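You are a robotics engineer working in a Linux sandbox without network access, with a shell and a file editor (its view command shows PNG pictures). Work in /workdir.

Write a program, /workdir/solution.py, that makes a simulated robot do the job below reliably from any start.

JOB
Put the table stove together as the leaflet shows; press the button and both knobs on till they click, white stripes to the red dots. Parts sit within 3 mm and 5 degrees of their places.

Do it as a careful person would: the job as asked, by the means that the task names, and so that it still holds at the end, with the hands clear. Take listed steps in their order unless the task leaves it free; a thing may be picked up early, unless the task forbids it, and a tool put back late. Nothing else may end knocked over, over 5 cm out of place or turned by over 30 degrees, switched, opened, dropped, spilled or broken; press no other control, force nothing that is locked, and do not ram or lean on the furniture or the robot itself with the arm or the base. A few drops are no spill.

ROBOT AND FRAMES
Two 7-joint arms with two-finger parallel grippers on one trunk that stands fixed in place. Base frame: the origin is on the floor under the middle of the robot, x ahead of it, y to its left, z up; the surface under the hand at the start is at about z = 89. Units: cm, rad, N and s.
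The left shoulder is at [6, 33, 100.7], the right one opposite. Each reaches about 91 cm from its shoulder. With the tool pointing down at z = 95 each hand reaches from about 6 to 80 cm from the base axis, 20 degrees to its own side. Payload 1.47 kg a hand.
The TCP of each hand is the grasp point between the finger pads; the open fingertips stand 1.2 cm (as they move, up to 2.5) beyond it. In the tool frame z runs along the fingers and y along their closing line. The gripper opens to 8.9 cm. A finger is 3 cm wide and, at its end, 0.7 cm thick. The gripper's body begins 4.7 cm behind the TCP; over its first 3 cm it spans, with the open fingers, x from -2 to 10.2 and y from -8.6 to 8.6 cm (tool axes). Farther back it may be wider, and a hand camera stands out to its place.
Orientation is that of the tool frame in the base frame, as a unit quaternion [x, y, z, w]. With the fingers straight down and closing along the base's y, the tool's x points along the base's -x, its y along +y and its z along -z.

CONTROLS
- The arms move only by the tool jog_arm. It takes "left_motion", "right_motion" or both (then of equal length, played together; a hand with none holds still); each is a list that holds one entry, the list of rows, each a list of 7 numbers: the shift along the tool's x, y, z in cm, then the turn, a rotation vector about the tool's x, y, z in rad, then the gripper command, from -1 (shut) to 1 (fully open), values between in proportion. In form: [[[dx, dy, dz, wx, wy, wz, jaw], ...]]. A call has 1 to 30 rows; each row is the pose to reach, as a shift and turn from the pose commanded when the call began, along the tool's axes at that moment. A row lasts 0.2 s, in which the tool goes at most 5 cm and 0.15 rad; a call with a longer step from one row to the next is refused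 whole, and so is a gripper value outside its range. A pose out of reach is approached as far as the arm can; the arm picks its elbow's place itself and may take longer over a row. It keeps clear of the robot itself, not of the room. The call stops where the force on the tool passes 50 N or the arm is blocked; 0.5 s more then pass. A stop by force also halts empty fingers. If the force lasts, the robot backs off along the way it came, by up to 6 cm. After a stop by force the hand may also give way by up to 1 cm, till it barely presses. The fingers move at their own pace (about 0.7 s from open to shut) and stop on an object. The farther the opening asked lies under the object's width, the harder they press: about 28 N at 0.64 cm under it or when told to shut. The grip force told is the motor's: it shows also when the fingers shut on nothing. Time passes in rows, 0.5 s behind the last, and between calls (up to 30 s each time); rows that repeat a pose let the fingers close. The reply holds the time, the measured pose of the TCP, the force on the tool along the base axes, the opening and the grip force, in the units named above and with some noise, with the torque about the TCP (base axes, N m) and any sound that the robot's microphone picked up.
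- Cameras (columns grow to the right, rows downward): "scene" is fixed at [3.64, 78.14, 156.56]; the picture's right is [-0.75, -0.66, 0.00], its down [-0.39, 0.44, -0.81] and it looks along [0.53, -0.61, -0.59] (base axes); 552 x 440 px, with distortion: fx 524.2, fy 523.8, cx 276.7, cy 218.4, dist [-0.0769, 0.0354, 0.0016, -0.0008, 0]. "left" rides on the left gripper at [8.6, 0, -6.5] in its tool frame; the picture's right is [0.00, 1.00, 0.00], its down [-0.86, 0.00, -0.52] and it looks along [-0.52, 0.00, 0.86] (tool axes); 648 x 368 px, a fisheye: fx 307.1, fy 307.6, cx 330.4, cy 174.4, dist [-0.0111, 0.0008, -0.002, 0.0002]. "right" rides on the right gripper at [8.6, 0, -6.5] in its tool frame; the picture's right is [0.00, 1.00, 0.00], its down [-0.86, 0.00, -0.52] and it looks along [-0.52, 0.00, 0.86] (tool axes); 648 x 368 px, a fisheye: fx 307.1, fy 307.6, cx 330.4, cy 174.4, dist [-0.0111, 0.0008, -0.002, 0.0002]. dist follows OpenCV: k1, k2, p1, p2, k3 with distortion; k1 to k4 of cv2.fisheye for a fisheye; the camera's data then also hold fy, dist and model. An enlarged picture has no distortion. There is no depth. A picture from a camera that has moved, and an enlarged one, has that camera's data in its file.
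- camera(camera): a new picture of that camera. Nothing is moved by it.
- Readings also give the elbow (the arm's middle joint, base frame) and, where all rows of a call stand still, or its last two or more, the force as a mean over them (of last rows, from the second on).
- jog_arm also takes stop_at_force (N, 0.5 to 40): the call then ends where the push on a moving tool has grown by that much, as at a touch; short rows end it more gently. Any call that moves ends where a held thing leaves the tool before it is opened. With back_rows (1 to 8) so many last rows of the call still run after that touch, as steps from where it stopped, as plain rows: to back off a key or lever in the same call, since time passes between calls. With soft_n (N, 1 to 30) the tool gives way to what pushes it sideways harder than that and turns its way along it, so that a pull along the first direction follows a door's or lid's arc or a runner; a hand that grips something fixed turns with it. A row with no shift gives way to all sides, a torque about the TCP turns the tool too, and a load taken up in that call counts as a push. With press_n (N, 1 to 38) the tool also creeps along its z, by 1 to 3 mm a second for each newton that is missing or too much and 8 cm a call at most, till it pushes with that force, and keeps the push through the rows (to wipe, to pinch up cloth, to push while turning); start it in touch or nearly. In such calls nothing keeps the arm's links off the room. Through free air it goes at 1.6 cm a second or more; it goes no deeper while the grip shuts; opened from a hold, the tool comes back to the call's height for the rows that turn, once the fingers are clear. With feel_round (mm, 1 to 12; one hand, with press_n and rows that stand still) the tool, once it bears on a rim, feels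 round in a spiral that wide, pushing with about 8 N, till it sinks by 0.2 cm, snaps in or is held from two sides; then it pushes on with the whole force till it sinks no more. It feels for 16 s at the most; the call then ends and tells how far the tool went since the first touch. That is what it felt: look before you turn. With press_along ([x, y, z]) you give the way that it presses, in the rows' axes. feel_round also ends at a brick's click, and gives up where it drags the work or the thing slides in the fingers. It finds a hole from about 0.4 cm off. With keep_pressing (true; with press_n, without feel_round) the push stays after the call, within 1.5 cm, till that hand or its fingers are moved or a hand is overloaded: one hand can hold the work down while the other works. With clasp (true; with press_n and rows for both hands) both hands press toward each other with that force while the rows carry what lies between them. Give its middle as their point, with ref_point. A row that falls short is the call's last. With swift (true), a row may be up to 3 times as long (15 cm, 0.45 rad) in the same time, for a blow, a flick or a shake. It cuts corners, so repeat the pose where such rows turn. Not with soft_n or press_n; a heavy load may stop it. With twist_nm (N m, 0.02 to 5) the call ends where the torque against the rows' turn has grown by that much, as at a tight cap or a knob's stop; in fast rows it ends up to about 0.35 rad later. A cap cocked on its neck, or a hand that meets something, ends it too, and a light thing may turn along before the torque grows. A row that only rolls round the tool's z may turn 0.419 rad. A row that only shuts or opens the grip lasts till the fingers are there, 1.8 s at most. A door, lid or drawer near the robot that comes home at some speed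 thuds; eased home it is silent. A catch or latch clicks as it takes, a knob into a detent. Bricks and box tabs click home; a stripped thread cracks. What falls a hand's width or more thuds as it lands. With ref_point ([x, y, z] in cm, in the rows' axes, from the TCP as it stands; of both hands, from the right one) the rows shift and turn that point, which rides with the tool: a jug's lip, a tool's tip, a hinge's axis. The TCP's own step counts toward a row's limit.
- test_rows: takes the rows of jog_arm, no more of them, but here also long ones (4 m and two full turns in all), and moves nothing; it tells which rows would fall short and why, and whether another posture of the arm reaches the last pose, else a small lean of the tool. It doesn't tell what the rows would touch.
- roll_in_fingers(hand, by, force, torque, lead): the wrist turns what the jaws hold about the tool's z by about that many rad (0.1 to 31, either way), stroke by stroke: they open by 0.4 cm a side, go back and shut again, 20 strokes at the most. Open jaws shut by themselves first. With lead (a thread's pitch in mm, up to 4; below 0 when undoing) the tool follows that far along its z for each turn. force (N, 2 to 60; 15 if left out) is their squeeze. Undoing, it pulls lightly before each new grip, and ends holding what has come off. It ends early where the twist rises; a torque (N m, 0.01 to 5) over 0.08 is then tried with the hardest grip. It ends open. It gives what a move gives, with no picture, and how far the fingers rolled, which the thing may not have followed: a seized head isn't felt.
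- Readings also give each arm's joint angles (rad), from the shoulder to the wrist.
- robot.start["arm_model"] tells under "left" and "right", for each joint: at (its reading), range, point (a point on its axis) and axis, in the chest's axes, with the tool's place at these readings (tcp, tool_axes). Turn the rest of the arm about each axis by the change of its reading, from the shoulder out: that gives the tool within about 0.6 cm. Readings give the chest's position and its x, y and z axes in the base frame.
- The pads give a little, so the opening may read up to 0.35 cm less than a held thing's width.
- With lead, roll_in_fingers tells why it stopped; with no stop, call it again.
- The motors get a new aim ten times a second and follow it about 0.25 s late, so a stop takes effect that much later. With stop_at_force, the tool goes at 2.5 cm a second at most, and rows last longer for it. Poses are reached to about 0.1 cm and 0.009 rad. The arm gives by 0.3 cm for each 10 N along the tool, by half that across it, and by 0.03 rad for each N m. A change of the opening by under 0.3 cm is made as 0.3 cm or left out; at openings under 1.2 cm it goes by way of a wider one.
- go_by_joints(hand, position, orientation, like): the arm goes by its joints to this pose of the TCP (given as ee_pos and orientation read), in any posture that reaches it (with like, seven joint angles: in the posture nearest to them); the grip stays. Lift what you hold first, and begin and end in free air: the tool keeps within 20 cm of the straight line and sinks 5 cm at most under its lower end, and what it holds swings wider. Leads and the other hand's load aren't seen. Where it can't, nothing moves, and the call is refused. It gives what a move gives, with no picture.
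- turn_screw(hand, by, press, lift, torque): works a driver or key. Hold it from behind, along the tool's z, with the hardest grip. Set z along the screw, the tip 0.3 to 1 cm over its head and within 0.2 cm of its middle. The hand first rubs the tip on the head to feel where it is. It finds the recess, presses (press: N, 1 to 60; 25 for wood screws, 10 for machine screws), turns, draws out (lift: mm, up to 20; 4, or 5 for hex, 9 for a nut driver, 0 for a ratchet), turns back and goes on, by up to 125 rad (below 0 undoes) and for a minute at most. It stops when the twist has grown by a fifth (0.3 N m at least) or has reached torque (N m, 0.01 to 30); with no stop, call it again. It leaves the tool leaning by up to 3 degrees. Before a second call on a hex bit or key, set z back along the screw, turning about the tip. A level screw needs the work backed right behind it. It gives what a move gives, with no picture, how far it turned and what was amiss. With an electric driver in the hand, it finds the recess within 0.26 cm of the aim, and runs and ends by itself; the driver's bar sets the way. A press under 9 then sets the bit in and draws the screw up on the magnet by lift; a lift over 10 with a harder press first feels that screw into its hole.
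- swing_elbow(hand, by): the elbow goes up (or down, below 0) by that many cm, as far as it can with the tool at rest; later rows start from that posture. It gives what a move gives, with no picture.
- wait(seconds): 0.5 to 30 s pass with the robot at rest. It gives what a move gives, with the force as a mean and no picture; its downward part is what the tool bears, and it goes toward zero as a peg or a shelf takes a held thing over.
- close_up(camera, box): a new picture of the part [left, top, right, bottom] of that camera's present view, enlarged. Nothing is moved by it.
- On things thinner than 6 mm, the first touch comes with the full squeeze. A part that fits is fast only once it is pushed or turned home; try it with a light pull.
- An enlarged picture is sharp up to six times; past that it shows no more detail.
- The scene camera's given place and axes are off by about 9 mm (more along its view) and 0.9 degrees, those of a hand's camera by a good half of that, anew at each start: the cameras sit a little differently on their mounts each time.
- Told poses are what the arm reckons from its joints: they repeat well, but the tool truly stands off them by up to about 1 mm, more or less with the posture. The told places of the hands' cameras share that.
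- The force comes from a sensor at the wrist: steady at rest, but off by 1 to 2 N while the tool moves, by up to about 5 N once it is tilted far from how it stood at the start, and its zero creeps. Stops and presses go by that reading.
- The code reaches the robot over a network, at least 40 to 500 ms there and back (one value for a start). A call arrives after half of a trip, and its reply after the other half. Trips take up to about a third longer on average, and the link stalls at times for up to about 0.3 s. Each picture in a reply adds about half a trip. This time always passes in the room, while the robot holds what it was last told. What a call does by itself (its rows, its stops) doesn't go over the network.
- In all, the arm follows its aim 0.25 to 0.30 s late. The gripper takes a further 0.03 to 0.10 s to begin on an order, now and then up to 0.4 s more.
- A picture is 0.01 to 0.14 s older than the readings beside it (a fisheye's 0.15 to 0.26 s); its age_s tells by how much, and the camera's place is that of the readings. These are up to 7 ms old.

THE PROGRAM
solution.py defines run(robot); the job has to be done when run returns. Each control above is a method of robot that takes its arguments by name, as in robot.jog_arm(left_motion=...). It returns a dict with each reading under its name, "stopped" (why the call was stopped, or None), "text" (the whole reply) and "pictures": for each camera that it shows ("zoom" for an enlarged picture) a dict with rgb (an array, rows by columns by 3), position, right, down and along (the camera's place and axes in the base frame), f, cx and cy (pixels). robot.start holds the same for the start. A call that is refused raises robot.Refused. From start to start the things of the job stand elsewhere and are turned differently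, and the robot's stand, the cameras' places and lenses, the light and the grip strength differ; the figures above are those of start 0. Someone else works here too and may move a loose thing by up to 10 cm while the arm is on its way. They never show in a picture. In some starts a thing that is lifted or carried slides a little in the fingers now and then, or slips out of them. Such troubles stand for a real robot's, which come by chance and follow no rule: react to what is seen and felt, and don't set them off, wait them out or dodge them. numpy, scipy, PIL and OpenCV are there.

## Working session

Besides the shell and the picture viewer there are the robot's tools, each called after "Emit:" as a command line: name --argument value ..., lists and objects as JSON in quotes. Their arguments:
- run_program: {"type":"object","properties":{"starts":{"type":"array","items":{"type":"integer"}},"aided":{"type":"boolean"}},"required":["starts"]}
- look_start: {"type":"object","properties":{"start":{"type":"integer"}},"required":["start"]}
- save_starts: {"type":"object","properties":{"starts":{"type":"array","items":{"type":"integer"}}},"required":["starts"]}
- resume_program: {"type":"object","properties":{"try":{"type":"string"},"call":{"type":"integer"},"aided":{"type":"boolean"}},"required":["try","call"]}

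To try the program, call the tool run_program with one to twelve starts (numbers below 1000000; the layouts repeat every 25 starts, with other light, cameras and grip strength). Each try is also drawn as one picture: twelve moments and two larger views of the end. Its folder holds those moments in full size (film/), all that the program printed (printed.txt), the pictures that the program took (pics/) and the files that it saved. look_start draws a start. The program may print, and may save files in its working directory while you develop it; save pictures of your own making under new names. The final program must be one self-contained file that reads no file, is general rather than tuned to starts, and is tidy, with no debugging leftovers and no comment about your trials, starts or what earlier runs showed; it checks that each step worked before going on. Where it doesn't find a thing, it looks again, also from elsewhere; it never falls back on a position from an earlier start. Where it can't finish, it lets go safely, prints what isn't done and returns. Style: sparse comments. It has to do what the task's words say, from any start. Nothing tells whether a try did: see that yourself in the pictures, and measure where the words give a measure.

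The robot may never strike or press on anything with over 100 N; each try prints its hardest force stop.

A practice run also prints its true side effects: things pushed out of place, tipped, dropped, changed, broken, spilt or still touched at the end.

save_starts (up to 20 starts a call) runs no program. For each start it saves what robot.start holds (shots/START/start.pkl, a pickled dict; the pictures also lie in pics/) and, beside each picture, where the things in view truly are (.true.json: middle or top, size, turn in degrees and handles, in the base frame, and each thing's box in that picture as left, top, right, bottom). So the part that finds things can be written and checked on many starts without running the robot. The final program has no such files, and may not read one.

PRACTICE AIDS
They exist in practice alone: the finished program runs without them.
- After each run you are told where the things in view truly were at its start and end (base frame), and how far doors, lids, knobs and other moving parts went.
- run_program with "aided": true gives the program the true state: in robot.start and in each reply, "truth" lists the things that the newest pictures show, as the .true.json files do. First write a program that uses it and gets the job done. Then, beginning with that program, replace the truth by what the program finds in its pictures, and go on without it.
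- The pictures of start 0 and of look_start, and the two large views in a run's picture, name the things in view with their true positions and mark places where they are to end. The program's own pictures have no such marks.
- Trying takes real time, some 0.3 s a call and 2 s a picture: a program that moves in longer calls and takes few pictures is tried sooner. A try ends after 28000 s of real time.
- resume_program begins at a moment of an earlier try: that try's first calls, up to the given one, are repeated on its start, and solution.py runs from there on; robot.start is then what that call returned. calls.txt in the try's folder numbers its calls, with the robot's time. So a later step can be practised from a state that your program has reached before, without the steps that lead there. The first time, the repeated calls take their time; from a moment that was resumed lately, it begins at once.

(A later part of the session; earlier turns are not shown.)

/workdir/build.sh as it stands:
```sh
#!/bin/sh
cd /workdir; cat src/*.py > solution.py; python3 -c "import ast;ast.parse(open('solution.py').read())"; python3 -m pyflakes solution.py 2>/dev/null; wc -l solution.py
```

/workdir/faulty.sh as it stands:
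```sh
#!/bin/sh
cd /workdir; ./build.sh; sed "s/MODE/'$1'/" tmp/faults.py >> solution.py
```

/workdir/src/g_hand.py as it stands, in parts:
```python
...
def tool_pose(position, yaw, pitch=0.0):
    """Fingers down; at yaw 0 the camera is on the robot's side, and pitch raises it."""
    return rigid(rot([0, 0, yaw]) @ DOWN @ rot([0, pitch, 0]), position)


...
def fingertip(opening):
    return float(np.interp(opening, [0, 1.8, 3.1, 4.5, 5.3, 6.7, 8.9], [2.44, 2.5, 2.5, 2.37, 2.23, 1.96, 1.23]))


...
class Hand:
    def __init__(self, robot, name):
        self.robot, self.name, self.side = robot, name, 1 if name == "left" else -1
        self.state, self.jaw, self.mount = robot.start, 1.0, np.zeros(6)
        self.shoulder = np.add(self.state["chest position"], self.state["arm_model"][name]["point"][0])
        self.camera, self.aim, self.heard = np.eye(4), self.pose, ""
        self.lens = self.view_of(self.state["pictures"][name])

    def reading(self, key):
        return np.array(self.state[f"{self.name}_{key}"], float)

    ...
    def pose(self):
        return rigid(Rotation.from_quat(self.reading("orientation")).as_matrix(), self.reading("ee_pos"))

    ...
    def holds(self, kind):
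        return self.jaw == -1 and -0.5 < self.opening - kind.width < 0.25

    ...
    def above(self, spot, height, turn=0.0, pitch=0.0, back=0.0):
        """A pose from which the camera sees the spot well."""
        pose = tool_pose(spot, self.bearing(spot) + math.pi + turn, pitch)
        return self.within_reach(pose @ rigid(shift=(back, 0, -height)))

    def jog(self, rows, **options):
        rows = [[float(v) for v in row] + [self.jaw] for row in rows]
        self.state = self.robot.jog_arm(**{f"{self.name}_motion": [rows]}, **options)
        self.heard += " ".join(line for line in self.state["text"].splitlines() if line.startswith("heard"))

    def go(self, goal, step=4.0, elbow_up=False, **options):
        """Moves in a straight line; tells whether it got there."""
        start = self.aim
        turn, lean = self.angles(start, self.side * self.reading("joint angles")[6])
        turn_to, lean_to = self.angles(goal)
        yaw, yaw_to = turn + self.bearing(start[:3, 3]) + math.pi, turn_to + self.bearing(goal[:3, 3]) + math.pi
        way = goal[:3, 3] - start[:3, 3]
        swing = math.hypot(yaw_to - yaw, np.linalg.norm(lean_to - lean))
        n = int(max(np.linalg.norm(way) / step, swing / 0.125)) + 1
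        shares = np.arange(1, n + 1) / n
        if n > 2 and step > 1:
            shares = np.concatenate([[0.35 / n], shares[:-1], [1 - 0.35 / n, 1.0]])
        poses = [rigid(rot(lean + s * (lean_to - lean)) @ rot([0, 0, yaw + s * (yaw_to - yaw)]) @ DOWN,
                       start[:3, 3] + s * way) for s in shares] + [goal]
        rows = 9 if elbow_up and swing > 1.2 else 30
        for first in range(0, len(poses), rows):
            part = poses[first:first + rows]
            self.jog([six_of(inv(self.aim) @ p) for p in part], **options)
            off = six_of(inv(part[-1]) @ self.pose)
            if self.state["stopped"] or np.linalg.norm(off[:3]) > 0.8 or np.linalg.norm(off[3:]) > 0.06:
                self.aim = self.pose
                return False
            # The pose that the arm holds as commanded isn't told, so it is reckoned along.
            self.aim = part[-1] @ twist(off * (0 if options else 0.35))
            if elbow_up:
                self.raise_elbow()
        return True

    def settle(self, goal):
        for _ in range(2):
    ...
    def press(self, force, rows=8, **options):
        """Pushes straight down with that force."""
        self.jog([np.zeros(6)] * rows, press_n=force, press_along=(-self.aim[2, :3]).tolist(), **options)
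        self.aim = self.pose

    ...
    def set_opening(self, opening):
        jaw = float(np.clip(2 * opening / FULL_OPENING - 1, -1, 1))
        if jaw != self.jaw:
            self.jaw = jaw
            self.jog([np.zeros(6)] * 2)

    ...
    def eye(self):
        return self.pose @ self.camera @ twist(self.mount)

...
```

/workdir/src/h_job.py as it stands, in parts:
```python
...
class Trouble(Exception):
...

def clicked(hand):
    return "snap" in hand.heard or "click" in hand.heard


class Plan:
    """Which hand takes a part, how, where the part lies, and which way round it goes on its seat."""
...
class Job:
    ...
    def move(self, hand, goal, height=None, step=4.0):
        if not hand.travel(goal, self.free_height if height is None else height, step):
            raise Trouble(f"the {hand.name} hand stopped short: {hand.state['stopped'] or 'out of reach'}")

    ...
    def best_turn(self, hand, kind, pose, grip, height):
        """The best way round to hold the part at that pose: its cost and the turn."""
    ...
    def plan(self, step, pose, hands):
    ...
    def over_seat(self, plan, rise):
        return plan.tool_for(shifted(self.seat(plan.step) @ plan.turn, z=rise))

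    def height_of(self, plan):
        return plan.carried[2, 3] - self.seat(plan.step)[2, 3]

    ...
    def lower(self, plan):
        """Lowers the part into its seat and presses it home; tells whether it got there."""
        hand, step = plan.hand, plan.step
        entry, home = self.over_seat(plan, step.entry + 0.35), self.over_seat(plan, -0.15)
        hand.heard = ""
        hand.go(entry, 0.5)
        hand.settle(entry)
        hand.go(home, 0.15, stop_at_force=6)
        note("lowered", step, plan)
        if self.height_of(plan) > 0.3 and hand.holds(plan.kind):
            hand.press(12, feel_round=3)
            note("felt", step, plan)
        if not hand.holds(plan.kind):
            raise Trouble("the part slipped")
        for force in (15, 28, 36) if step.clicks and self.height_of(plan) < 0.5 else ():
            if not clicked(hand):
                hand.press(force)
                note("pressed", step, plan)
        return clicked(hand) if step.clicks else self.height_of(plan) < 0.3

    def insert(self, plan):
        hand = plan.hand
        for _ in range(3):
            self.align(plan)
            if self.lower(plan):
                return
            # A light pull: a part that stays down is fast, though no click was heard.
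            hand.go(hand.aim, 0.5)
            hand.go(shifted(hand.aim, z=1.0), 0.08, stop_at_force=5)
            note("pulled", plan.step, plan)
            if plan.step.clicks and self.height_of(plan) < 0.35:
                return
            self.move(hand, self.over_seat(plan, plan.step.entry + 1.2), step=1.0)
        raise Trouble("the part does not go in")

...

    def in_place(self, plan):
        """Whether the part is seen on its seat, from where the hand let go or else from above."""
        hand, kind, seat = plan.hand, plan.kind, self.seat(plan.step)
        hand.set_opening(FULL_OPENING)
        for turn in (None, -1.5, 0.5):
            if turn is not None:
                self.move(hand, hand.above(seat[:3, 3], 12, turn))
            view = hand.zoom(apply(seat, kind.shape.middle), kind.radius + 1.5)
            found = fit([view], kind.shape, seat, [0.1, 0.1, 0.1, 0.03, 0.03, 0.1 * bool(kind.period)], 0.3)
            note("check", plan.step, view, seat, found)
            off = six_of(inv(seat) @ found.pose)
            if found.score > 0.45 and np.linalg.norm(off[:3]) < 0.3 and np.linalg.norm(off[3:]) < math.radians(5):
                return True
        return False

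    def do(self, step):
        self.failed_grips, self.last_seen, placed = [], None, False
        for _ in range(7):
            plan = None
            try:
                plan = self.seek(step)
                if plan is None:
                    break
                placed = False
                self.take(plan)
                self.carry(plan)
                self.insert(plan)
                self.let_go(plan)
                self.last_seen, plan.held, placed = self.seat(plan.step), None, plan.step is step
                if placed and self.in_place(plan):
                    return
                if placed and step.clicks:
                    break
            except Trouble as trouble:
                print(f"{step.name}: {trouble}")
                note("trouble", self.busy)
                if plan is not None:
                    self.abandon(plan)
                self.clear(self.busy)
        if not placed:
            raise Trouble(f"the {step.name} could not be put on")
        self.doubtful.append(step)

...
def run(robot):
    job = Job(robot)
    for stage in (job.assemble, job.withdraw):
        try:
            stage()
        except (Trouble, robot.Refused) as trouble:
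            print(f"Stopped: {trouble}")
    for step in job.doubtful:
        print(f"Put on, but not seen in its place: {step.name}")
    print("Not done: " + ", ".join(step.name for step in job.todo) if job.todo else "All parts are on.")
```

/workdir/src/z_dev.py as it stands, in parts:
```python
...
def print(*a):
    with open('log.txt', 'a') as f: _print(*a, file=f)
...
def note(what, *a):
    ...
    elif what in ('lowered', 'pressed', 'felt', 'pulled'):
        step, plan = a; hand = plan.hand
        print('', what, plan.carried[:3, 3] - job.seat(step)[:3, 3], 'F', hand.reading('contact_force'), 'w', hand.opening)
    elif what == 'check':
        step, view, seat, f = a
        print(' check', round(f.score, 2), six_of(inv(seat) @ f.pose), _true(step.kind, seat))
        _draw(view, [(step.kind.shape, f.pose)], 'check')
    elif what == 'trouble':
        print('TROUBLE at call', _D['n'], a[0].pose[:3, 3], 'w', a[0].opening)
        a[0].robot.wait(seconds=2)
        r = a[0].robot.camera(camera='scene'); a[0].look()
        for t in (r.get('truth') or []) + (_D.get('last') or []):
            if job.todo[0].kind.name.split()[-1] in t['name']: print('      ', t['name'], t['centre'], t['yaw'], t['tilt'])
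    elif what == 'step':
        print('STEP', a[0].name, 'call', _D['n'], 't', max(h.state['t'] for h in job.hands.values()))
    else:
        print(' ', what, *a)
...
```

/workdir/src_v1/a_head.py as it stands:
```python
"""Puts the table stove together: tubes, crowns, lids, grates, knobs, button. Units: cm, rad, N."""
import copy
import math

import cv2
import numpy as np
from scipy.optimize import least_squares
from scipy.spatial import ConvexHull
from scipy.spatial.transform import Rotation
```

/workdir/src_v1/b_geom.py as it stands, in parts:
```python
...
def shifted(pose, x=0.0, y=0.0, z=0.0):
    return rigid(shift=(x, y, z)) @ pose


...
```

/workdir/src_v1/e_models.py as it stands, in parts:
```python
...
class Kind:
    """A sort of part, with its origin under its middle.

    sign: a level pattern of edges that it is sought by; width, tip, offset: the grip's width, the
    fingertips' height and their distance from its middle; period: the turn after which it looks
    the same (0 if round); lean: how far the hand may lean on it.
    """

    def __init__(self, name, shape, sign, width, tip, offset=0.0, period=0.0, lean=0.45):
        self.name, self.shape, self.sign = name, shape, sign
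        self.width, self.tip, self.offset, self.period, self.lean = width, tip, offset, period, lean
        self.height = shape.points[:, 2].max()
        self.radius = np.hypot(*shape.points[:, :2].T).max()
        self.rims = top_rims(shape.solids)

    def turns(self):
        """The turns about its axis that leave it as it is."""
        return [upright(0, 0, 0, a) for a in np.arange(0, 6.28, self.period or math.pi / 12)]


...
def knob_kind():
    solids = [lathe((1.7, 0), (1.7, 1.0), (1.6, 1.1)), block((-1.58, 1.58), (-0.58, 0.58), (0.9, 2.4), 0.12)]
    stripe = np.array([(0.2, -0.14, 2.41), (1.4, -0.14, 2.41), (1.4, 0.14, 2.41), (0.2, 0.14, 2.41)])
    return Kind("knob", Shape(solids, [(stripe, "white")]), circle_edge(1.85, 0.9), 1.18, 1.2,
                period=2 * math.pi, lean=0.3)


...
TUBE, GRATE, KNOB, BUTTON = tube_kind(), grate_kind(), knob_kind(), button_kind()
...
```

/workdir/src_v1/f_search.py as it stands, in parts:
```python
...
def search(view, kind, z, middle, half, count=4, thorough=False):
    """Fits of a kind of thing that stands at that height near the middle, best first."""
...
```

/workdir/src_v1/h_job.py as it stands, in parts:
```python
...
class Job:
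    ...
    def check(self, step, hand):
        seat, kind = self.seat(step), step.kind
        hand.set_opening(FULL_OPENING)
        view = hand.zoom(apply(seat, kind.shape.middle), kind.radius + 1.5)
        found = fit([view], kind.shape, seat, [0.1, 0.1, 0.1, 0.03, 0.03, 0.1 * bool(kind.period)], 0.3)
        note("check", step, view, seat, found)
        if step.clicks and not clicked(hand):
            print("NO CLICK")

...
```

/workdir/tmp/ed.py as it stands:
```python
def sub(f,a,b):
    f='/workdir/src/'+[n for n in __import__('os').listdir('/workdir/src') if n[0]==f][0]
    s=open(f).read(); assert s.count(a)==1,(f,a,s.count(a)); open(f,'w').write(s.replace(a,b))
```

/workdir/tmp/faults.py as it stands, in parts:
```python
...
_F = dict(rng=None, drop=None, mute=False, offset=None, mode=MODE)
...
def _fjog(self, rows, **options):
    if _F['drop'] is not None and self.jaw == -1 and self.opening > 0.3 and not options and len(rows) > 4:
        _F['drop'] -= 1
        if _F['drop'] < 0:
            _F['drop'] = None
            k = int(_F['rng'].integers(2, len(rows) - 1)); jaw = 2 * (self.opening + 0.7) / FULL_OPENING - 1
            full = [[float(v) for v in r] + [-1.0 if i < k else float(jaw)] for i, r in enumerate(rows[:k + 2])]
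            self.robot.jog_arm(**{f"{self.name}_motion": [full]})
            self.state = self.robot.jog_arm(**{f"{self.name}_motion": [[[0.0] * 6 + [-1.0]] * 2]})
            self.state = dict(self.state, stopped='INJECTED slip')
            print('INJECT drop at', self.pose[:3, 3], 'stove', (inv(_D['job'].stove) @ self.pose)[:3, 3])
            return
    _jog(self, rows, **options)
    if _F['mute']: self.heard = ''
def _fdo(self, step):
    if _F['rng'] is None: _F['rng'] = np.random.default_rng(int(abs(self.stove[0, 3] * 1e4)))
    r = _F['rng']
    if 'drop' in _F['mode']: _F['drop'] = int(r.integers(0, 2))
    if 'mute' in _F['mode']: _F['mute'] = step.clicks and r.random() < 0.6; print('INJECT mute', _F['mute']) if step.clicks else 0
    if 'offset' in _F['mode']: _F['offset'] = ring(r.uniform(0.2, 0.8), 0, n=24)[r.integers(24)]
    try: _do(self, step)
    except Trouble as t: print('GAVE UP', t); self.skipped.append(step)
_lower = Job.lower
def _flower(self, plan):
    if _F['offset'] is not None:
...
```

```bash
cd /workdir && cat > tmp/e1.py <<'E'
from ed import sub
sub('h','''        if not hand.holds(plan.kind):
            raise Trouble("the part slipped")
        for force in (15, 28, 36) if step.clicks and self.height_of(plan) < 0.5 else ():
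            if not clicked(hand):
                hand.press(force)
                note("pressed", step, plan)
        return clicked(hand) if step.clicks else self.height_of(plan) < 0.3
''','''        if not hand.holds(plan.kind):
            raise Trouble("the part slipped")
        down = self.height_of(plan) < (0.5 if step.clicks else 0.3)
        if down and step.clicks:
            hand.press_till_click(plan.kind.push)
            note("pressed", step, plan)
        return down or hand.clicked
''')
sub('h','''            # A light pull: a part that stays down is fast, though no click was heard.
            hand.go(hand.aim, 0.5)
            hand.go(shifted(hand.aim, z=1.0), 0.08, stop_at_force=5)
            note("pulled", plan.step, plan)
            if plan.step.clicks and self.height_of(plan) < 0.35:
                return
            self.move(hand, self.over_seat(plan, plan.step.entry + 1.2), step=1.0)
''','''            self.move(plan.hand, self.over_seat(plan, plan.step.entry + 1.2), step=1.0)
''')
sub('h','''    def insert(self, plan):
        hand = plan.hand
''','''    def insert(self, plan):
''')
sub('h','''        hand.heard = ""
        hand.go(entry''','''        hand.clicked = False
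        hand.go(entry''')
sub('h','''def clicked(hand):
    return "snap" in hand.heard or "click" in hand.heard


''','')
sub('h','''    def in_place(self, plan):
        """Whether the part is seen on its seat, from where the hand let go or else from above."""
        hand, kind, seat = plan.hand, plan.kind, self.seat(plan.step)
''','''    def push_home(self, step):
        """Presses on a seated part with the tips of the shut fingers; tells whether it clicked."""
        seat, touch = self.seat(step), tool_pose((0, 0, step.kind.height + fingertip(0)), math.pi)
        ways = [(*self.best_turn(hand, BUTTON, seat, touch, self.free_height), hand) for hand in self.hands.values()]
        _, turn, hand = min(ways, key=lambda way: way[0])
        if turn is None:
            return False
        self.move(self.use(hand, seat), shifted(seat @ turn @ touch, z=1.5))
        hand.set_opening(0)
        hand.clicked = False
        hand.go(seat @ turn @ touch, 0.2, stop_at_force=4)
        hand.press_till_click(38)
        note("thumbed", hand.name, hand.clicked, hand.pose[:3, 3] - (seat @ turn @ touch)[:3, 3], hand.reading("contact_force"))
        hand.go(shifted(hand.aim, z=3), 1.0)
        return hand.clicked

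    def in_place(self, step):
        """Whether the part is seen on its seat, from where the hand let go or else from above."""
        hand, kind, seat = self.busy, step.kind, self.seat(step)
''')
sub('h','note("check", plan.step, view','note("check", step, view')
sub('h','''                if placed and self.in_place(plan):
                    return
                if placed and step.clicks:
                    break
''','''                if placed:
                    fast = step.clicks and (plan.hand.clicked or self.push_home(step))
                    seen = self.in_place(step)
                    if seen and fast == step.clicks:
                        return
                    if seen or fast:
                        break
''')
sub('h','Put on, but not seen in its place: {step.name}','Put on, but not seen in its place or not heard to click: {step.name}')
sub('g','self.camera, self.aim, self.heard = np.eye(4), self.pose, ""','self.camera, self.aim, self.clicked = np.eye(4), self.pose, False')
sub('g','''        self.heard += " ".join(line for line in self.state["text"].splitlines() if line.startswith("heard"))
''','''        self.clicked |= bool(re.search(r"heard.*(snap|click)", self.state["text"]))
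''')
sub('a','import math\n','import math\nimport re\n')
sub('g','''        self.aim = self.pose

    def travel(''','''        self.aim = self.pose

    def press_till_click(self, most):
        for force in (15, 28, 38):
            if force <= most and not self.clicked:
                self.press(force)
        self.press(1)

    def travel(''')
sub('e','''    the same (0 if round); lean: how far the hand may lean on it.
''','''    the same (0 if round); lean: how far the hand may lean on it; push: what force the grip passes on.
''')
sub('e','period=0.0, lean=0.45):','period=0.0, lean=0.45, push=15):')
sub('e','''        self.name, self.shape, self.sign = name, shape, sign
''','''        self.name, self.shape, self.sign, self.push = name, shape, sign, push
''')
sub('e','period=2 * math.pi, lean=0.3)','period=2 * math.pi, lean=0.3, push=38)')
E
cd tmp && python3 e1.py && cd .. && sed -i "s/self.heard = ''/self.clicked = False/" tmp/faults.py && python3 - <<'E'
s=open('/workdir/tmp/faults.py').read()
s=s.replace("    if _F['mute']: self.clicked = False\n","")
s=s.replace("_lower = Job.lower\n","""_ptc = Hand.press_till_click
def _fptc(self, most):
    if _F['mute'] and self.opening > 0.3: return
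    _ptc(self, most)
Hand.press_till_click = _fptc
_lower = Job.lower
""").replace("r.random() < 0.6","r.random() < 0.9")
open('/workdir/tmp/faults.py','w').write(s)
E
./faulty.sh "mute drop"
```

```text
1306 solution.py
```

Emit:
run_program --starts '[81,82,83]' --aided true

```text
start 81: the program ran to its end; ended at 2869 s after 1394 calls; force stops 0; side effects: none; picture: runs/018_start81/film.png
truly, at the start (base frame, cm): table stove middle [57.2, 3.4, 92.6], turned -94.0 degrees; brass mixing tube middle [47.5, 43.4, 90.5], turned -87.0 degrees; large burner crown middle [55.0, 43.1, 90.9], turned -87.0 degrees; large burner lid middle [54.6, 36.0, 90.1], turned -2.0 degrees; stove grate middle [77.5, 38.8, 91.8], turned 55.0 degrees; brass mixing tube middle [47.5, -22.3, 90.5], turned 164.0 degrees; small burner crown middle [55.2, -25.1, 90.9], turned -177.0 degrees; small burner lid middle [57.9, -35.0, 90.1], turned -87.0 degrees; stove grate middle [71.6, -32.0, 91.8], turned -136.0 degrees; stove knob middle [48.0, 32.4, 90.6], turned -87.0 degrees; stove knob middle [50.4, -36.1, 90.6], turned -87.0 degrees; igniter button middle [50.1, -30.3, 90.1], turned -87.0 degrees; grey stove parts tray middle [61.2, 38.6, 89.5], turned -87.0 degrees; white stove parts tray middle [63.6, -29.8, 89.5], turned -87.0 degrees
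truly, at the end (base frame, cm): table stove middle [57.2, 3.4, 92.6], turned -94.0 degrees; large burner crown middle [60.3, 13.0, 96.5], turned -173.0 degrees; large burner lid middle [60.3, 12.9, 98.1], turned -21.0 degrees; stove grate middle [60.2, 13.0, 97.6], turned 86.0 degrees; small burner crown middle [58.8, -6.5, 96.5], turned 127.0 degrees; small burner lid middle [58.8, -6.5, 98.1], turned 72.0 degrees; stove grate middle [58.8, -6.6, 97.6], turned -95.0 degrees; stove knob middle [47.6, 9.6, 96.2], turned -95.0 degrees; stove knob middle [54.5, -32.4, 90.6], turned -26.0 degrees; igniter button middle [48.2, 18.2, 95.9], turned -70.0 degrees; grey stove parts tray middle [61.1, 38.8, 89.5], turned -87.0 degrees; white stove parts tray middle [63.5, -29.8, 89.5], turned -87.0 degrees

start 82: the program ran to its end; ended at 1384 s after 862 calls; force stops 0; side effects: gs knob0 on the floor; picture: runs/018_start82/film.png
truly, at the start (base frame, cm): table stove middle [65.6, -1.8, 92.6], turned -94.0 degrees; brass mixing tube middle [52.7, 39.0, 90.5], turned -94.0 degrees; large burner crown middle [60.1, 37.8, 90.9], turned -94.0 degrees; large burner lid middle [59.5, 28.2, 90.1], turned -94.0 degrees; stove grate middle [76.9, 35.7, 91.8], turned -26.0 degrees; brass mixing tube middle [51.2, -29.3, 90.5], turned 90.0 degrees; small burner crown middle [60.0, -30.7, 90.9], turned -87.0 degrees; small burner lid middle [60.5, -40.3, 90.1], turned -87.0 degrees; stove grate middle [77.5, -37.8, 91.8], turned -160.0 degrees; stove knob middle [51.9, 28.0, 90.6], turned -94.0 degrees; stove knob middle [53.0, -41.4, 90.6], turned -87.0 degrees; igniter button middle [52.7, -35.6, 90.1], turned -87.0 degrees
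truly, at the end (base frame, cm): table stove middle [65.6, -1.8, 92.6], turned -94.0 degrees; large burner crown middle [68.6, 7.8, 96.5], turned -33.0 degrees; large burner lid middle [68.7, 7.9, 98.1], turned -115.0 degrees; stove grate middle [68.6, 7.8, 97.6], turned -95.0 degrees; small burner crown middle [67.1, -11.7, 96.5], turned -65.0 degrees; small burner lid middle [67.2, -11.7, 98.1], turned 46.0 degrees; stove grate middle [67.1, -11.8, 97.6], turned 176.0 degrees; stove knob middle [30.5, 25.0, 1.2], turned -122.0 degrees; stove knob middle [55.9, 4.4, 96.2], turned -94.0 degrees; igniter button middle [56.6, 13.0, 95.9], turned -55.0 degrees; grey stove parts tray middle [65.8, 32.6, 89.5], turned -94.0 degrees; white stove parts tray middle [65.7, -34.8, 89.5], turned -86.0 degrees

start 83: the program ran to its end; ended at 1176 s after 723 calls; force stops 0; side effects: none; picture: runs/018_start83/film.png
truly, at the start (base frame, cm): table stove middle [65.5, 4.0, 92.6], turned -90.0 degrees; brass mixing tube middle [51.8, 43.8, 90.5], turned -91.0 degrees; large burner crown middle [59.3, 43.0, 90.9], turned -91.0 degrees; large burner lid middle [59.2, 33.4, 90.1], turned -91.0 degrees; stove grate middle [74.5, 36.6, 91.8], turned -134.0 degrees; brass mixing tube middle [47.5, -26.6, 90.1], turned -86.0 degrees; small burner crown middle [61.8, -26.4, 90.9], turned 89.0 degrees; small burner lid middle [59.5, -33.8, 90.1], turned -90.0 degrees; stove grate middle [77.9, -32.6, 91.8], turned -58.0 degrees; stove knob middle [51.7, 32.8, 90.6], turned -91.0 degrees; stove knob middle [52.0, -34.5, 90.6], turned -90.0 degrees; igniter button middle [52.0, -28.7, 90.1], turned -90.0 degrees
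truly, at the end (base frame, cm): table stove middle [65.5, 4.0, 92.6], turned -90.0 degrees; large burner crown middle [67.8, 13.7, 96.5], turned -134.0 degrees; large burner lid middle [67.8, 13.8, 98.1], turned -73.0 degrees; stove grate middle [67.8, 13.8, 97.6], turned 180.0 degrees; small burner crown middle [67.8, -5.9, 96.5], turned -171.0 degrees; small burner lid middle [67.8, -5.8, 98.1], turned -60.0 degrees; stove grate middle [67.8, -5.8, 97.6], turned -90.0 degrees; stove knob middle [55.4, 9.4, 96.2], turned -90.0 degrees; stove knob middle [51.7, -20.1, 91.3], turned -130.0 degrees; igniter button middle [55.4, 18.0, 95.9], turned -60.0 degrees; grey stove parts tray middle [65.2, 38.2, 89.5], turned -91.0 degrees; white stove parts tray middle [65.5, -29.0, 89.5], turned -90.0 degrees
```

```bash
cd /workdir && for r in runs/018_*; do echo == $r; grep -E "STEP|INJECT d|^       |thumbed|TROUBLE|GAVE|: the|on\.|not |heard|END|Error" $r/log.txt | grep -v "went since" | grep -v "INJECTED" | sed 's/INJECT drop at.*stove/drop/; s/TRUE.*//; s/ call.*//; s/TROUBLE at//' | cut -c1-120 | tr '\n' '|' | sed 's/STEP/\n/g; s/  */ /g' | cut -c1-900; echo; done
```

```text
== runs/018_start81

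 tube on the left|drop [-0.119 9.728 6.324]|| brass mixing tube [58.5, 16.6, 96.1] -113.0 0| brass mixing tube [47.5, -22.3, 90.5] 164.0 0| brass mixing tube [58.5, 16.6, 96.1] -113.0 0| brass mixing tube [47.5, -22.3, 90.5] 164.0 0|
 tube on the right|drop [ -0.403 -10.474 7.245]|| brass mixing tube [60.3, 13.0, 96.1] -117.0 0| brass mixing tube [56.6, -9.8, 96.1] 155.0 0| brass mixing tube [60.3, 13.0, 96.1] -117.0 0| brass mixing tube [56.6, -9.8, 96.1] 155.0 0|
 large crown on the left|drop [-7.332 39.387 6.641]|| large burner crown [54.9, 43.1, 90.9] -94.0 0| small burner crown [55.2, -25.1, 90.9] -177.0 0| large burner crown [54.9, 43.1, 90.9] -94.0 0| small burner crown [55.2, -25.1, 90.9] -177.0 0|
 small crown on the right|drop [ -0.014 -10.539 7.615]|| large burner crown [60.3, 13.0, 96.5] -173.0 0| small burner crown [58.0, -11.4, 96.5] 116.0 0| large burner crown [60.3, 13.0, 96.5] -173.0 0| small burner crown [58.0, -11.4, 96.5] 116.0 0|
 large lid on the left|drop [0.114 9.895 6.958]|| large burner lid [59.4, 13.6, 98.7] -20.0 3| small burner lid [57.9, -35.0, 90.1] -87.0 0| large burner lid [59.4, 13.6, 98.7] -20.0 3| small burner lid [57.9, -35.0, 90.1] -87.0 0| 429 jog_arm ['left hand out of reach, approached as far as the arm can: row 21 (row 21: the arm would meet the othe|large lid on the left: the left hand stopped short: out of reach|| large burner lid [59.8, 13.5, 98.6] -22.0 12| small burner lid [57.9, -35.0, 90.1] -87.0 0| large burner lid [59.8, 13.5, 98.6] -22.0 12| small burner lid [57.9, -35.0, 90.1] -87.0 0| 590 jog_arm ['left hand out of reach, approached as far as the arm can: row 22 (row 22: the arm would meet the othe|large lid on the left: the left hand stopped short: out of reach|| large burner lid [59.8, 13.5, 98.6] -22.0 12| small burner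 lid [57.9, -35.0, 90.1] -87.0 0| large burner lid [59.8, 13
 small lid on the right|drop [ -0.013 -10.585 6.938]|| large burner lid [59.8, 13.5, 98.6] -22.0 12| small burner lid [60.2, -14.1, 95.7] -44.0 0| large burner lid [59.8, 13.5, 98.6] -22.0 12| small burner lid [60.2, -14.1, 95.7] -44.0 0|
 grate on the left|drop [11.368 39.211 11.73 ]|| stove grate [77.5, 37.1, 91.8] 58.0 2| stove grate [71.6, -32.0, 91.8] -136.0 2| stove grate [77.5, 37.1, 91.8] 58.0 2| stove grate [71.6, -32.0, 91.8] -136.0 2|
 grate on the right| 1009 jog_arm ['heard: thud']|drop [ 4.532 -38.496 12.668]|| stove grate [60.1, 13.0, 97.6] 86.0 0| stove grate [67.0, -35.2, 92.0] -109.0 0| stove grate [60.1, 13.0, 97.6] 86.0 0| stove grate [67.0, -35.2, 92.0] -109.0 0|
 knob on the left|drop [-13.604 28.263 5.3 ]|| stove knob [47.9, 32.5, 90.6] -84.0 0| stove knob [50.3, -36.1, 90.6] -87.0 0| stove knob [47.9, 32.5, 90.6] -84.0 0| stove knob [50.3, -36.1, 90.6] -87.0 0| 1099 jog_arm ['heard: snap']| thumbed right True [ 0.072 0.009 -0.004] [ 0.1 -0.5 0.4]|
 knob on the right| 1133 jog_arm ['heard: thud']|drop [ -9.741 -39.29 10.166]|| stove knob [47.6, 9.6, 96.2] -95.0 0| stove knob [54.5, -32.4, 90.6] -26.0 129| stove knob [47.6, 9.6, 96.2] -95.0 0| stove knob [54.5, -32.4, 90.6] -26.0 129|GAVE UP the knob on the right could not be put on|
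 button on the left|drop [ -6.913 -34.106 8.436]|| igniter button [50.0, -30.2, 90.1] -81.0 0| igniter button [50.0, -30.2, 90.1] -81.0 0| 1389 jog_arm ['heard: snap']|All parts are on.|END|

== runs/018_start82

 tube on the left|drop [-13.181 30.976 6.408]|| brass mixing tube [55.0, 34.3, 90.5] -91.0 0| brass mixing tube [51.2, -29.3, 90.5] 90.0 0| brass mixing tube [55.0, 34.3, 90.5] -91.0 0| brass mixing tube [51.2, -29.3, 90.5] 90.0 0|
 tube on the right|drop [ 0.001 -9.865 7.29 ]|| brass mixing tube [68.6, 7.8, 96.1] -142.0 0| brass mixing tube [66.5, -12.2, 97.3] 114.0 0| brass mixing tube [68.6, 7.8, 96.1] -142.0 0| brass mixing tube [66.5, -12.2, 97.3] 114.0 0| 206 jog_arm ['left hand out of reach, approached as far as the arm can: row 18 (row 18: the arm would meet the othe| 208 jog_arm ['left hand out of reach, approached as far as the arm can: row 1 (row 1: the arm would meet the other |GAVE UP the tube on the right could not be put on|
 large crown on the left| 270 jog_arm ['stopped in row 6 (left hand): the held thing left the tool; the commanded pose is now the measured on|large crown on the left: the left hand stopped short: stopped in row 6 (left hand): the held thing left the tool; the co|| large burner crown [60.0, 37.8, 90.9] -87.0 0| small burner crown [60.0, -30.7, 90.9] -87.0 0| large burner crown [60.0, 37.8, 90.9] -87.0 0| small burner crown [60.0, -30.7, 90.9] -87.0 0|drop [-10.901 38.989 0.64 ]|
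 small crown on the right|drop [ -5.584 -29.793 8.092]|| large burner crown [68.6, 7.8, 96.5] -33.0 0| small burner crown [59.6, -30.6, 90.9] -90.0 0| large burner crown [68.6, 7.8, 96.5] -33.0 0| small burner crown [59.6, -30.6, 90.9] -90.0 0|
 large lid on the left|drop [-10.605 29.363 4.388]|| large burner lid [59.5, 28.2, 90.1] -95.0 0| small burner lid [60.5, -40.3, 90.1] -87.0 0| large burner lid [59.5, 28.2, 90.1] -95.0 0| small burner lid [60.5, -40.3, 90.1] -87.0 0|
 small lid on the right| 432 jog_arm ['heard: thud']|drop [ -1.749 -21.891 7.857]|| large burner lid [68.7, 7.9, 98.1] -115.0 0| small burner lid [63.5, -27.3, 90.2] -55.0 2| large burner lid [68.7, 7.9, 98.1] -115.0 0| small burner lid [63.5, -27.3, 90.2] -55.0 2|
 grate on the left|drop [-7.069 39.218 11.501]|| stove grate [66.2, 37.5, 92.0] -48.0 0| stove grate [77.5, -37.8, 91.8] -160.0 2| stove grate [66.2, 37.5, 92.0] -48.0 0| stove grate [77.5, -37.8, 91.8] -160.0 2|
 grate on the right|drop [ -1.92 -37.778 12.781]|| stove grate [68.6, 7.8, 97.6] -95.0 0| stove grate [69.1, -38.9, 92.0] -145.0 0| stove grate [68.6, 7.8, 97.6] -95.0 0| stove grate [69.1, -38.9, 92.0] -145.0 0|
 knob on the left| 594 jog_arm ['heard: thud']| 595 jog_arm ['heard: thud']|drop [-15.804 19.358 10.112]|| stove knob [30.5, 25.0, 1.2] -122.0 0| stove knob [52.6, -41.2, 90.6] -87.0 0| stove knob [30.5, 25.0, 1.2] -122.0 0| stove knob [52.6, -41.2, 90.6] -87.0 0| 660 jog_arm ['heard: snap']| thumbed left True [ 0.047 -0.04 0.033] [-0.1 -0.3 1.8]|
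 knob on the right|GAVE UP the knob on the right could not be put on|
 button on the left|drop [-13.12 -34.657 6.973]|| igniter button [52.3, -35.2, 90.1] -81.0 0| igniter button [52.3, -35.2, 90.1] -81.0 0| 857 jog_arm ['heard: snap']|All parts are on.|END|

== runs/018_start83

 tube on the left|drop [-16.137 39.803 4.273]|| brass mixing tube [51.8, 43.8, 90.5] -84.0 0| brass mixing tube [47.5, -26.6, 90.1] -86.0 0| brass mixing tube [51.8, 43.8, 90.5] -84.0 0| brass mixing tube [47.5, -26.6, 90.1] -86.0 0|
 tube on the right|drop [-0.073 -9.75 7.436]|| brass mixing tube [67.8, 13.8, 96.1] -105.0 0| brass mixing tube [65.9, -7.5, 96.1] -64.0 0| brass mixing tube [67.8, 13.8, 96.1] -105.0 0| brass mixing tube [65.9, -7.5, 96.1] -64.0 0|
 large crown on the left|drop [-0.028 9.712 6.641]|| large burner crown [68.1, 14.7, 97.1] -137.0 15| small burner crown [61.8, -26.4, 90.9] 89.0 0| large burner crown [68.1, 14.7, 97.1] -137.0 15| small burner crown [61.8, -26.4, 90.9] 89.0 0|
 small crown on the right| 218 jog_arm ['heard: thud']|drop [ -3.957 -23.578 7.742]|| large burner crown [67.8, 13.8, 96.5] -135.0 0| small burner crown [62.6, -23.5, 90.9] 99.0 0| large burner crown [67.8, 13.8, 96.5] -135.0 0| small burner crown [62.6, -23.5, 90.9] 99.0 0|
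 large lid on the left|drop [0.076 9.794 6.711]|| large burner lid [67.8, 13.7, 98.1] -73.0 0| small burner lid [59.5, -33.8, 90.1] -90.0 0| large burner lid [67.8, 13.7, 98.1] -73.0 0| small burner lid [59.5, -33.8, 90.1] -90.0 0|
 small lid on the right|drop [ -8.132 -37.875 3.631]|| large burner lid [67.8, 13.8, 98.1] -73.0 0| small burner lid [59.3, -34.0, 90.1] -90.0 0| large burner lid [67.8, 13.8, 98.1] -73.0 0| small burner lid [59.3, -34.0, 90.1] -90.0 0|
 grate on the left|drop [ 3.434 29.138 11.39 ]|| stove grate [72.6, 35.8, 92.4] -144.0 2| stove grate [77.9, -32.6, 91.8] -58.0 2| stove grate [72.6, 35.8, 92.4] -144.0 2| stove grate [77.9, -32.6, 91.8] -58.0 2|
 grate on the right|drop [ 6.137 -39.363 11.857]|| stove grate [67.8, 13.8, 97.6] 180.0 0| stove grate [77.3, -34.1, 91.8] -52.0 2| stove grate [67.8, 13.8, 97.6] 180.0 0| stove grate [77.3, -34.1, 91.8] -52.0 2|
 knob on the left|drop [-16.085 28.949 7.627]|| stove knob [51.6, 32.9, 90.6] -87.0 0| stove knob [52.0, -34.5, 90.6] -90.0 0| stove knob [51.6, 32.9, 90.6] -87.0 0| stove knob [52.0, -34.5, 90.6] -90.0 0| 529 jog_arm ['heard: snap']| thumbed left True [-0.033 -0.041 0.068] [0.2 0.3 0.6]|
 knob on the right| 552 jog_arm ['heard: thud']|drop [-14.004 -22.014 10.168]|| stove knob [55.4, 9.4, 96.2] -90.0 0| stove knob [51.7, -20.1, 91.3] -130.0 73| stove knob [55.4, 9.4, 96.2] -90.0 0| stove knob [51.7, -20.1, 91.3] -130.0 73|GAVE UP the knob on the right could not be put on|
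 button on the left|drop [-15.811 -32.738 7.088]|| igniter button [51.6, -28.3, 90.1] -90.0 0| igniter button [51.6, -28.3, 90.1] -90.0 0| 718 jog_arm ['heard: snap']|All parts are on.|END|
```

```bash
cd /workdir && for s in 81 82 83; do grep -A40 "STEP button" runs/018_start$s/log.txt | tail -9 | cut -c1-200; done; grep -n "would meet" runs/018_*/log.txt | cut -c1-330; grep -A70 "STEP large lid" runs/018_start81/log.txt | cut -c1-170 | sed -n '9,70p'
```

```text
 held 0.99 0.99 [-0.053  0.031 -0.005  0.    -0.    -0.   ] w 1.76 TRUE d=[-0.02  -0.104 -0.031] yaw 9.0 tilt 0
 held 1.01 1.01 [ 0.001 -0.001  0.003 -0.     0.     0.   ] w 1.76 TRUE d=[ 0.073 -0.036  0.026] yaw 20.0 tilt 0
 stove 1.0 0.14 [ 0.005  0.075  0.    -0.     0.     0.005]
 lowered [0.042 0.022 0.199] F [ 0.1 -1.8  4. ] w 1.76
 pressed [0.042 0.022 0.199] F [ 0.1 -1.8  4. ] w 1.76
     1389 jog_arm ['heard: snap']
 check 0.94 [ 0.012  0.028  0.143  0.    -0.003  0.   ] TRUE d=[ 0.008 -0.02   0.156] yaw 20.0 tilt 0
All parts are on.
END calls 1394 cpu 364.9 elbow 22.4
 held 1.03 1.03 [ 0.027  0.083 -0.006  0.005 -0.001 -0.   ] w 1.77 TRUE d=[ 0.021 -0.032 -0.021] yaw 9.0 tilt 0
 held 1.02 1.02 [-0.003  0.001 -0.005  0.002 -0.     0.   ] w 1.77 TRUE d=[ 0.035 -0.112 -0.042] yaw 35.0 tilt 0
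 stove 0.98 0.16 [-0.015  0.02   0.001  0.     0.     0.   ]
 lowered [0.047 0.053 0.154] F [-0.1 -0.7  3.5] w 1.77
 pressed [0.047 0.053 0.154] F [-0.1 -0.7  3.5] w 1.77
     857 jog_arm ['heard: snap']
 check 0.97 [ 0.009  0.023  0.173  0.001 -0.001 -0.   ] TRUE d=[ 0.085 -0.047  0.172] yaw 35.0 tilt 0
All parts are on.
END calls 862 cpu 163.4 elbow 26.4
 held 1.02 1.02 [-0.009  0.003 -0.012  0.001 -0.002  0.   ] w 1.8 TRUE d=[-0.013  0.033 -0.052] yaw 0.0 tilt 1
 held 1.02 1.02 [-0.003 -0.002 -0.005  0.    -0.     0.   ] w 1.8 TRUE d=[-0.023  0.007 -0.035] yaw 30.0 tilt 0
 stove 0.98 0.17 [ 0.095 -0.019  0.005 -0.     0.     0.003]
 lowered [0.017 0.055 0.101] F [-1.  -1.   3.1] w 1.8
 pressed [0.017 0.055 0.101] F [-1.  -1.   3.1] w 1.8
     718 jog_arm ['heard: snap']
 check 0.95 [-0.002  0.025  0.17   0.002 -0.003 -0.   ] TRUE d=[-0.056  0.009  0.143] yaw 30.0 tilt 0
All parts are on.
END calls 723 cpu 109.4 elbow 20.5
runs/018_start81/log.txt:157:     429 jog_arm ['left hand out of reach, approached as far as the arm can: row 21 (row 21: the arm would meet the other arm; short by 2.7 cm and 0.035 rad)']
runs/018_start81/log.txt:209:     590 jog_arm ['left hand out of reach, approached as far as the arm can: row 22 (row 22: the arm would meet the other arm; short by 1.2 cm and 0.017 rad)']
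runs/018_start82/log.txt:66:     206 jog_arm ['left hand out of reach, approached as far as the arm can: row 18 (row 18: the arm would meet the other arm; short by 0.7 cm and 0.017 rad)']
runs/018_start82/log.txt:67:     208 jog_arm ['left hand out of reach, approached as far as the arm can: row 1 (row 1: the arm would meet the other arm; short by 0.7 cm and 0.017 rad)']
large lid on the left: the left hand stopped short: INJECTED slip
TROUBLE at call 271 [ 60.32  13.13 101.92] w 0.0
       large burner lid [59.4, 13.6, 98.7] -20.0 3
       small burner lid [57.9, -35.0, 90.1] -87.0 0
       large burner lid [59.4, 13.6, 98.7] -20.0 3
       small burner lid [57.9, -35.0, 90.1] -87.0 0
 survey 0.69(60.4,15.9,94.9) 0.56(60.1,14.2,97.4)
 examine 0.12 [59.22 15.41 94.97]
 survey 0.67(60.4,15.9,94.9) 0.49(60.2,14.2,97.4)
 examine 0.1 [58.95 15.26 94.96]
 survey 0.65(60.4,15.9,94.9) 0.52(60.1,14.2,97.4)
 survey 
 survey 0.46(37.7,24.9,89.3)
 survey 0.60(59.0,-3.5,95.0) 0.49(55.9,-4.3,95.0) 0.45(62.8,15.4,94.9) 0.57(57.2,-3.6,97.4)
 survey 0.78(60.8,16.2,94.9) 0.49(56.8,-4.1,95.0) 0.51(56.4,-4.3,97.4)
 survey 0.49(37.3,34.9,89.3) 0.48(47.8,31.5,89.2)
 survey 0.55(47.6,29.6,89.3) 0.47(47.7,31.1,89.3) 0.47(59.6,16.0,95.0)
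 survey 0.51(57.3,-34.9,89.3)
 survey 0.55(29.6,-37.0,89.2) 0.50(32.7,-16.4,89.2)
 survey 0.59(34.6,-13.2,89.3) 0.54(37.1,-14.8,89.3) 0.90(60.9,18.5,95.0) 0.58(57.0,12.6,95.0) 0.53(58.5,-4.0,94.9) 0.52(62.7,11.3,95.0) 0.61(60.1,15.0,97.4) 0.60(69.5,18.
 examine 0.11 [59.13 15.81 94.9 ]
 survey 0.52(37.2,-15.6,89.3) 0.47(34.6,-13.1,89.3) 0.90(60.8,18.5,94.9) 0.52(57.9,-4.1,94.9) 0.45(57.0,12.2,95.0) 0.61(60.1,14.9,97.3) 0.59(69.4,18.7,97.4) 0.55(57.4,-5.
 examine 0.11 [59.41 16.18 94.98]
 survey 0.52(34.5,-13.3,89.3) 0.90(60.9,18.5,95.0) 0.60(58.5,-4.1,94.9) 0.57(62.2,10.5,95.0) 0.50(57.0,12.4,95.0) 0.61(60.1,14.9,97.3) 0.56(57.7,-5.6,97.3) 0.53(69.4,18.7
 survey 0.53(58.0,10.3,95.0) 0.46(59.5,-4.1,94.9) 0.50(42.9,0.4,97.3)
 survey 0.49(58.2,-34.4,89.3)
 survey 0.53(32.3,5.1,89.3) 0.51(32.1,3.8,89.3) 0.50(37.3,-8.5,89.3) 0.46(60.4,-3.5,95.0) 0.45(59.0,-3.0,95.0) 0.49(60.1,-3.0,97.4)
 survey 0.65(60.4,15.9,94.9) 0.49(60.1,14.2,97.3)
 survey 
 survey 0.50(37.8,25.0,89.3)
 examine 0.1 [38.13 25.03 89.27]
 survey 
 survey 0.53(59.2,-3.6,95.0) 0.46(57.8,-3.4,95.0) 0.53(56.2,-3.2,97.4) 0.46(54.3,-4.0,97.4)
 examine 0.11 [57.19 -5.43 97.54]
 survey 0.53(33.5,6.9,89.3) 0.58(58.6,-3.4,95.0) 0.50(57.4,14.7,95.0) 0.60(56.5,-3.2,97.4) 0.46(60.0,13.9,97.4)
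 examine 0.11 [56.73 -5.62 97.15]
 survey 0.46(33.5,6.9,89.3) 0.58(58.8,-3.5,95.0) 0.50(57.4,-3.4,95.0) 0.59(57.1,-3.5,97.3) 0.52(56.0,-3.1,97.4)
 examine 0.09 [56.83 -4.63 94.97]
 survey 0.74(60.8,16.2,94.9) 0.50(57.0,-4.0,95.0) 0.51(56.5,-4.3,97.4) 0.45(60.1,14.2,97.3)
 survey 
 survey 0.58(47.7,31.1,89.2) 0.47(48.0,29.7,89.3) 0.56(59.8,16.1,95.0) 0.46(42.7,11.3,95.0)
 examine 0.15 [47.75 31.12 89.1 ]
 survey 0.54(47.7,31.1,89.3) 0.52(48.1,29.9,89.3) 0.53(42.7,11.4,95.0) 0.50(60.4,16.0,97.4)
 examine 0.14 [47.54 30.34 89.4 ]
 survey 0.58(47.7,31.1,89.2) 0.46(48.1,29.7,89.3) 0.55(60.3,16.0,97.3)
 survey 0.56(57.3,-34.8,89.3)
 examine 0.15 [ 57.53 -34.49  89.19]
 survey 0.55(57.4,-34.8,89.3)
 examine 0.18 [ 57.92 -34.42  89.19]
 survey 0.53(57.3,-34.8,89.3)
 survey 0.57(25.6,-37.2,89.3) 0.53(29.6,-37.0,89.2)
     429 jog_arm ['left hand out of reach, approached as far as the arm can: row 21 (row 21: the arm would meet the other arm; short by 2.7 cm and 0.035 rad)']
large lid on the left: the left hand stopped short: out of reach
TROUBLE at call 429 [ 25.65 -28.99 104.98] w 8.88
       large burner lid [59.8, 13.5, 98.6] -22.0 12
       small burner lid [57.9, -35.0, 90.1] -87.0 0
       large burner lid [59.8, 13.5, 98.6] -22.0 12
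       small burner lid [57.9, -35.0, 90.1] -87.0 0
 survey 0.62(60.7,15.8,94.9) 0.61(59.9,14.1,97.3)
 examine 0.11 [59.55 15.53 94.98]
 survey 0.59(60.8,15.9,95.0) 0.61(60.0,14.2,97.3)
 examine 0.4 [59.54 13.56 97.47]
```

```bash
cd /workdir && sed -n '712,723p' runs/018_start83/calls.txt; cat src/a_head.py src/b_geom.py src/c_vision.py src/d_fit.py src/e_models.py src/f_search.py src/g_hand.py > solution.py; cat >> solution.py <<'E'

def run(robot):
    def show(w, r):
        t = [t['centre'] for t in robot.camera(camera='right').get('truth', []) if 'button' in t['name']]
        print(w, r['right_ee_pos'], r['right_contact_force'], r['right_gripper_width'], r['stopped'], [l for l in r['text'].splitlines() if l.startswith('heard')], t)
    s = robot.start; show('start', s)
    R = Rotation.from_quat(s['right_orientation']).as_matrix(); down = (-R[2]).tolist()
    z = lambda n, up=0, jaw=-1: [[[-up * (k + 1) / n * d for d in down] + [0, 0, 0, jaw] for k in range(n)]]
    show('wait', robot.wait(seconds=1))
    show('open', robot.jog_arm(right_motion=z(2, 0, -0.28)))
    show('wait', robot.wait(seconds=1))
    show('up', robot.jog_arm(right_motion=z(4, 3, -0.28)))
    show('down', robot.jog_arm(right_motion=z(4, -2.9, -0.28)))
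    show('shut', robot.jog_arm(right_motion=z(2, 0, -1)))
    show('pull', robot.jog_arm(right_motion=z(12, 1.0, -1), stop_at_force=6))
    show('down', robot.jog_arm(right_motion=z(12, -1.0, -1), stop_at_force=6))
    show('press15', robot.jog_arm(right_motion=z(8), press_n=15, press_along=down))
    show('press1', robot.jog_arm(right_motion=z(8), press_n=1, press_along=down))
    show('pull', robot.jog_arm(right_motion=z(12, 1.0, -1), stop_at_force=6))
E
```

```text
712 1159.7 s jog_arm
713 1161.2 s jog_arm
714 1161.4 s close_up
715 1161.8 s close_up
716 1163.3 s jog_arm
717 1166.0 s jog_arm
718 1167.4 s jog_arm
719 1169.1 s jog_arm
720 1170.7 s jog_arm
721 1170.8 s close_up
722 1172.1 s jog_arm
723 1176.3 s jog_arm
```

Emit:
resume_program --try "018_start83" --call 717 --aided true

```text
start 83: the program ran to its end; ended at 1192 s after 23 calls; force stops 0; side effects: gs button is still touched; picture: runs/019_start83/film.png
truly, at the start (base frame, cm): table stove middle [65.5, 4.0, 92.6], turned -90.0 degrees; brass mixing tube middle [51.8, 43.8, 90.5], turned -91.0 degrees; large burner crown middle [59.3, 43.0, 90.9], turned -91.0 degrees; large burner lid middle [59.2, 33.4, 90.1], turned -91.0 degrees; stove grate middle [74.5, 36.6, 91.8], turned -134.0 degrees; brass mixing tube middle [47.5, -26.6, 90.1], turned -86.0 degrees; small burner crown middle [61.8, -26.4, 90.9], turned 89.0 degrees; small burner lid middle [59.5, -33.8, 90.1], turned -90.0 degrees; stove grate middle [77.9, -32.6, 91.8], turned -58.0 degrees; stove knob middle [51.7, 32.8, 90.6], turned -91.0 degrees; stove knob middle [52.0, -34.5, 90.6], turned -90.0 degrees; igniter button middle [52.0, -28.7, 90.1], turned -90.0 degrees
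truly, at the end (base frame, cm): table stove middle [65.5, 4.0, 92.6], turned -90.0 degrees; brass mixing tube middle [67.8, 13.9, 96.1], turned -107.0 degrees; large burner crown middle [67.8, 13.7, 96.5], turned -134.0 degrees; large burner lid middle [67.8, 13.8, 98.1], turned -73.0 degrees; stove grate middle [67.8, 13.8, 97.6], turned 180.0 degrees; brass mixing tube middle [67.8, -5.8, 96.1], turned -58.0 degrees; small burner crown middle [67.8, -5.9, 96.5], turned -171.0 degrees; small burner lid middle [67.8, -5.8, 98.1], turned -60.0 degrees; stove grate middle [67.8, -5.8, 97.6], turned -90.0 degrees; stove knob middle [55.4, 9.4, 96.2], turned -90.0 degrees; stove knob middle [51.7, -20.1, 91.3], turned -130.0 degrees; igniter button middle [55.4, 18.0, 95.8], turned -60.0 degrees; grey stove parts tray middle [65.2, 38.2, 89.5], turned -91.0 degrees; table stove leaflet middle [97.2, 7.7, 102.3], turned -90.0 degrees
start [55.35, 17.9, 98.31] [-1.0, -1.0, 3.1] 1.8 None [] [[55.4, 18.0, 95.9]]
wait [55.36, 17.91, 98.31] [-0.9, -0.9, 3.1] 1.8 None [] [[55.4, 18.0, 95.9]]
open [55.27, 17.89, 97.98] [-0.7, -0.4, -0.8] 3.16 None [] [[55.4, 18.0, 95.9]]
wait [55.27, 17.89, 97.98] [-0.6, -0.3, -0.6] 3.16 None [] [[55.4, 18.0, 95.9]]
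up [55.3, 17.91, 101.02] [-0.5, -0.5, -0.7] 3.16 None [] [[55.4, 18.0, 95.9]]
down [55.34, 17.8, 98.18] [-1.1, -0.5, -0.6] 3.16 None [] [[55.4, 18.0, 95.9]]
shut [55.31, 17.85, 98.15] [-0.6, -0.4, -0.6] 1.8 None [] [[55.4, 18.0, 95.9]]
pull [55.33, 17.89, 99.15] [-0.7, -0.3, -1.0] 1.8 None [] [[55.4, 18.0, 96.9]]
down [55.34, 17.86, 98.15] [-0.7, -0.2, -0.7] 1.8 None [] [[55.4, 18.0, 95.9]]
press15 [55.31, 17.85, 98.02] [-4.9, -5.2, 14.4] 1.8 None ['heard: snap'] [[55.4, 18.0, 95.8]]
press1 [55.34, 17.87, 98.01] [-1.0, -0.6, 1.0] 1.8 None [] [[55.4, 18.0, 95.8]]
pull [55.34, 17.87, 98.01] [-1.5, -0.6, -2.5] 1.8 stopped in row 8 (right hand): the force on the tool changed by as much as was asked; the commanded pose now lies on the row's line, as far along as the tool got [] [[55.4, 18.0, 95.8]]
```

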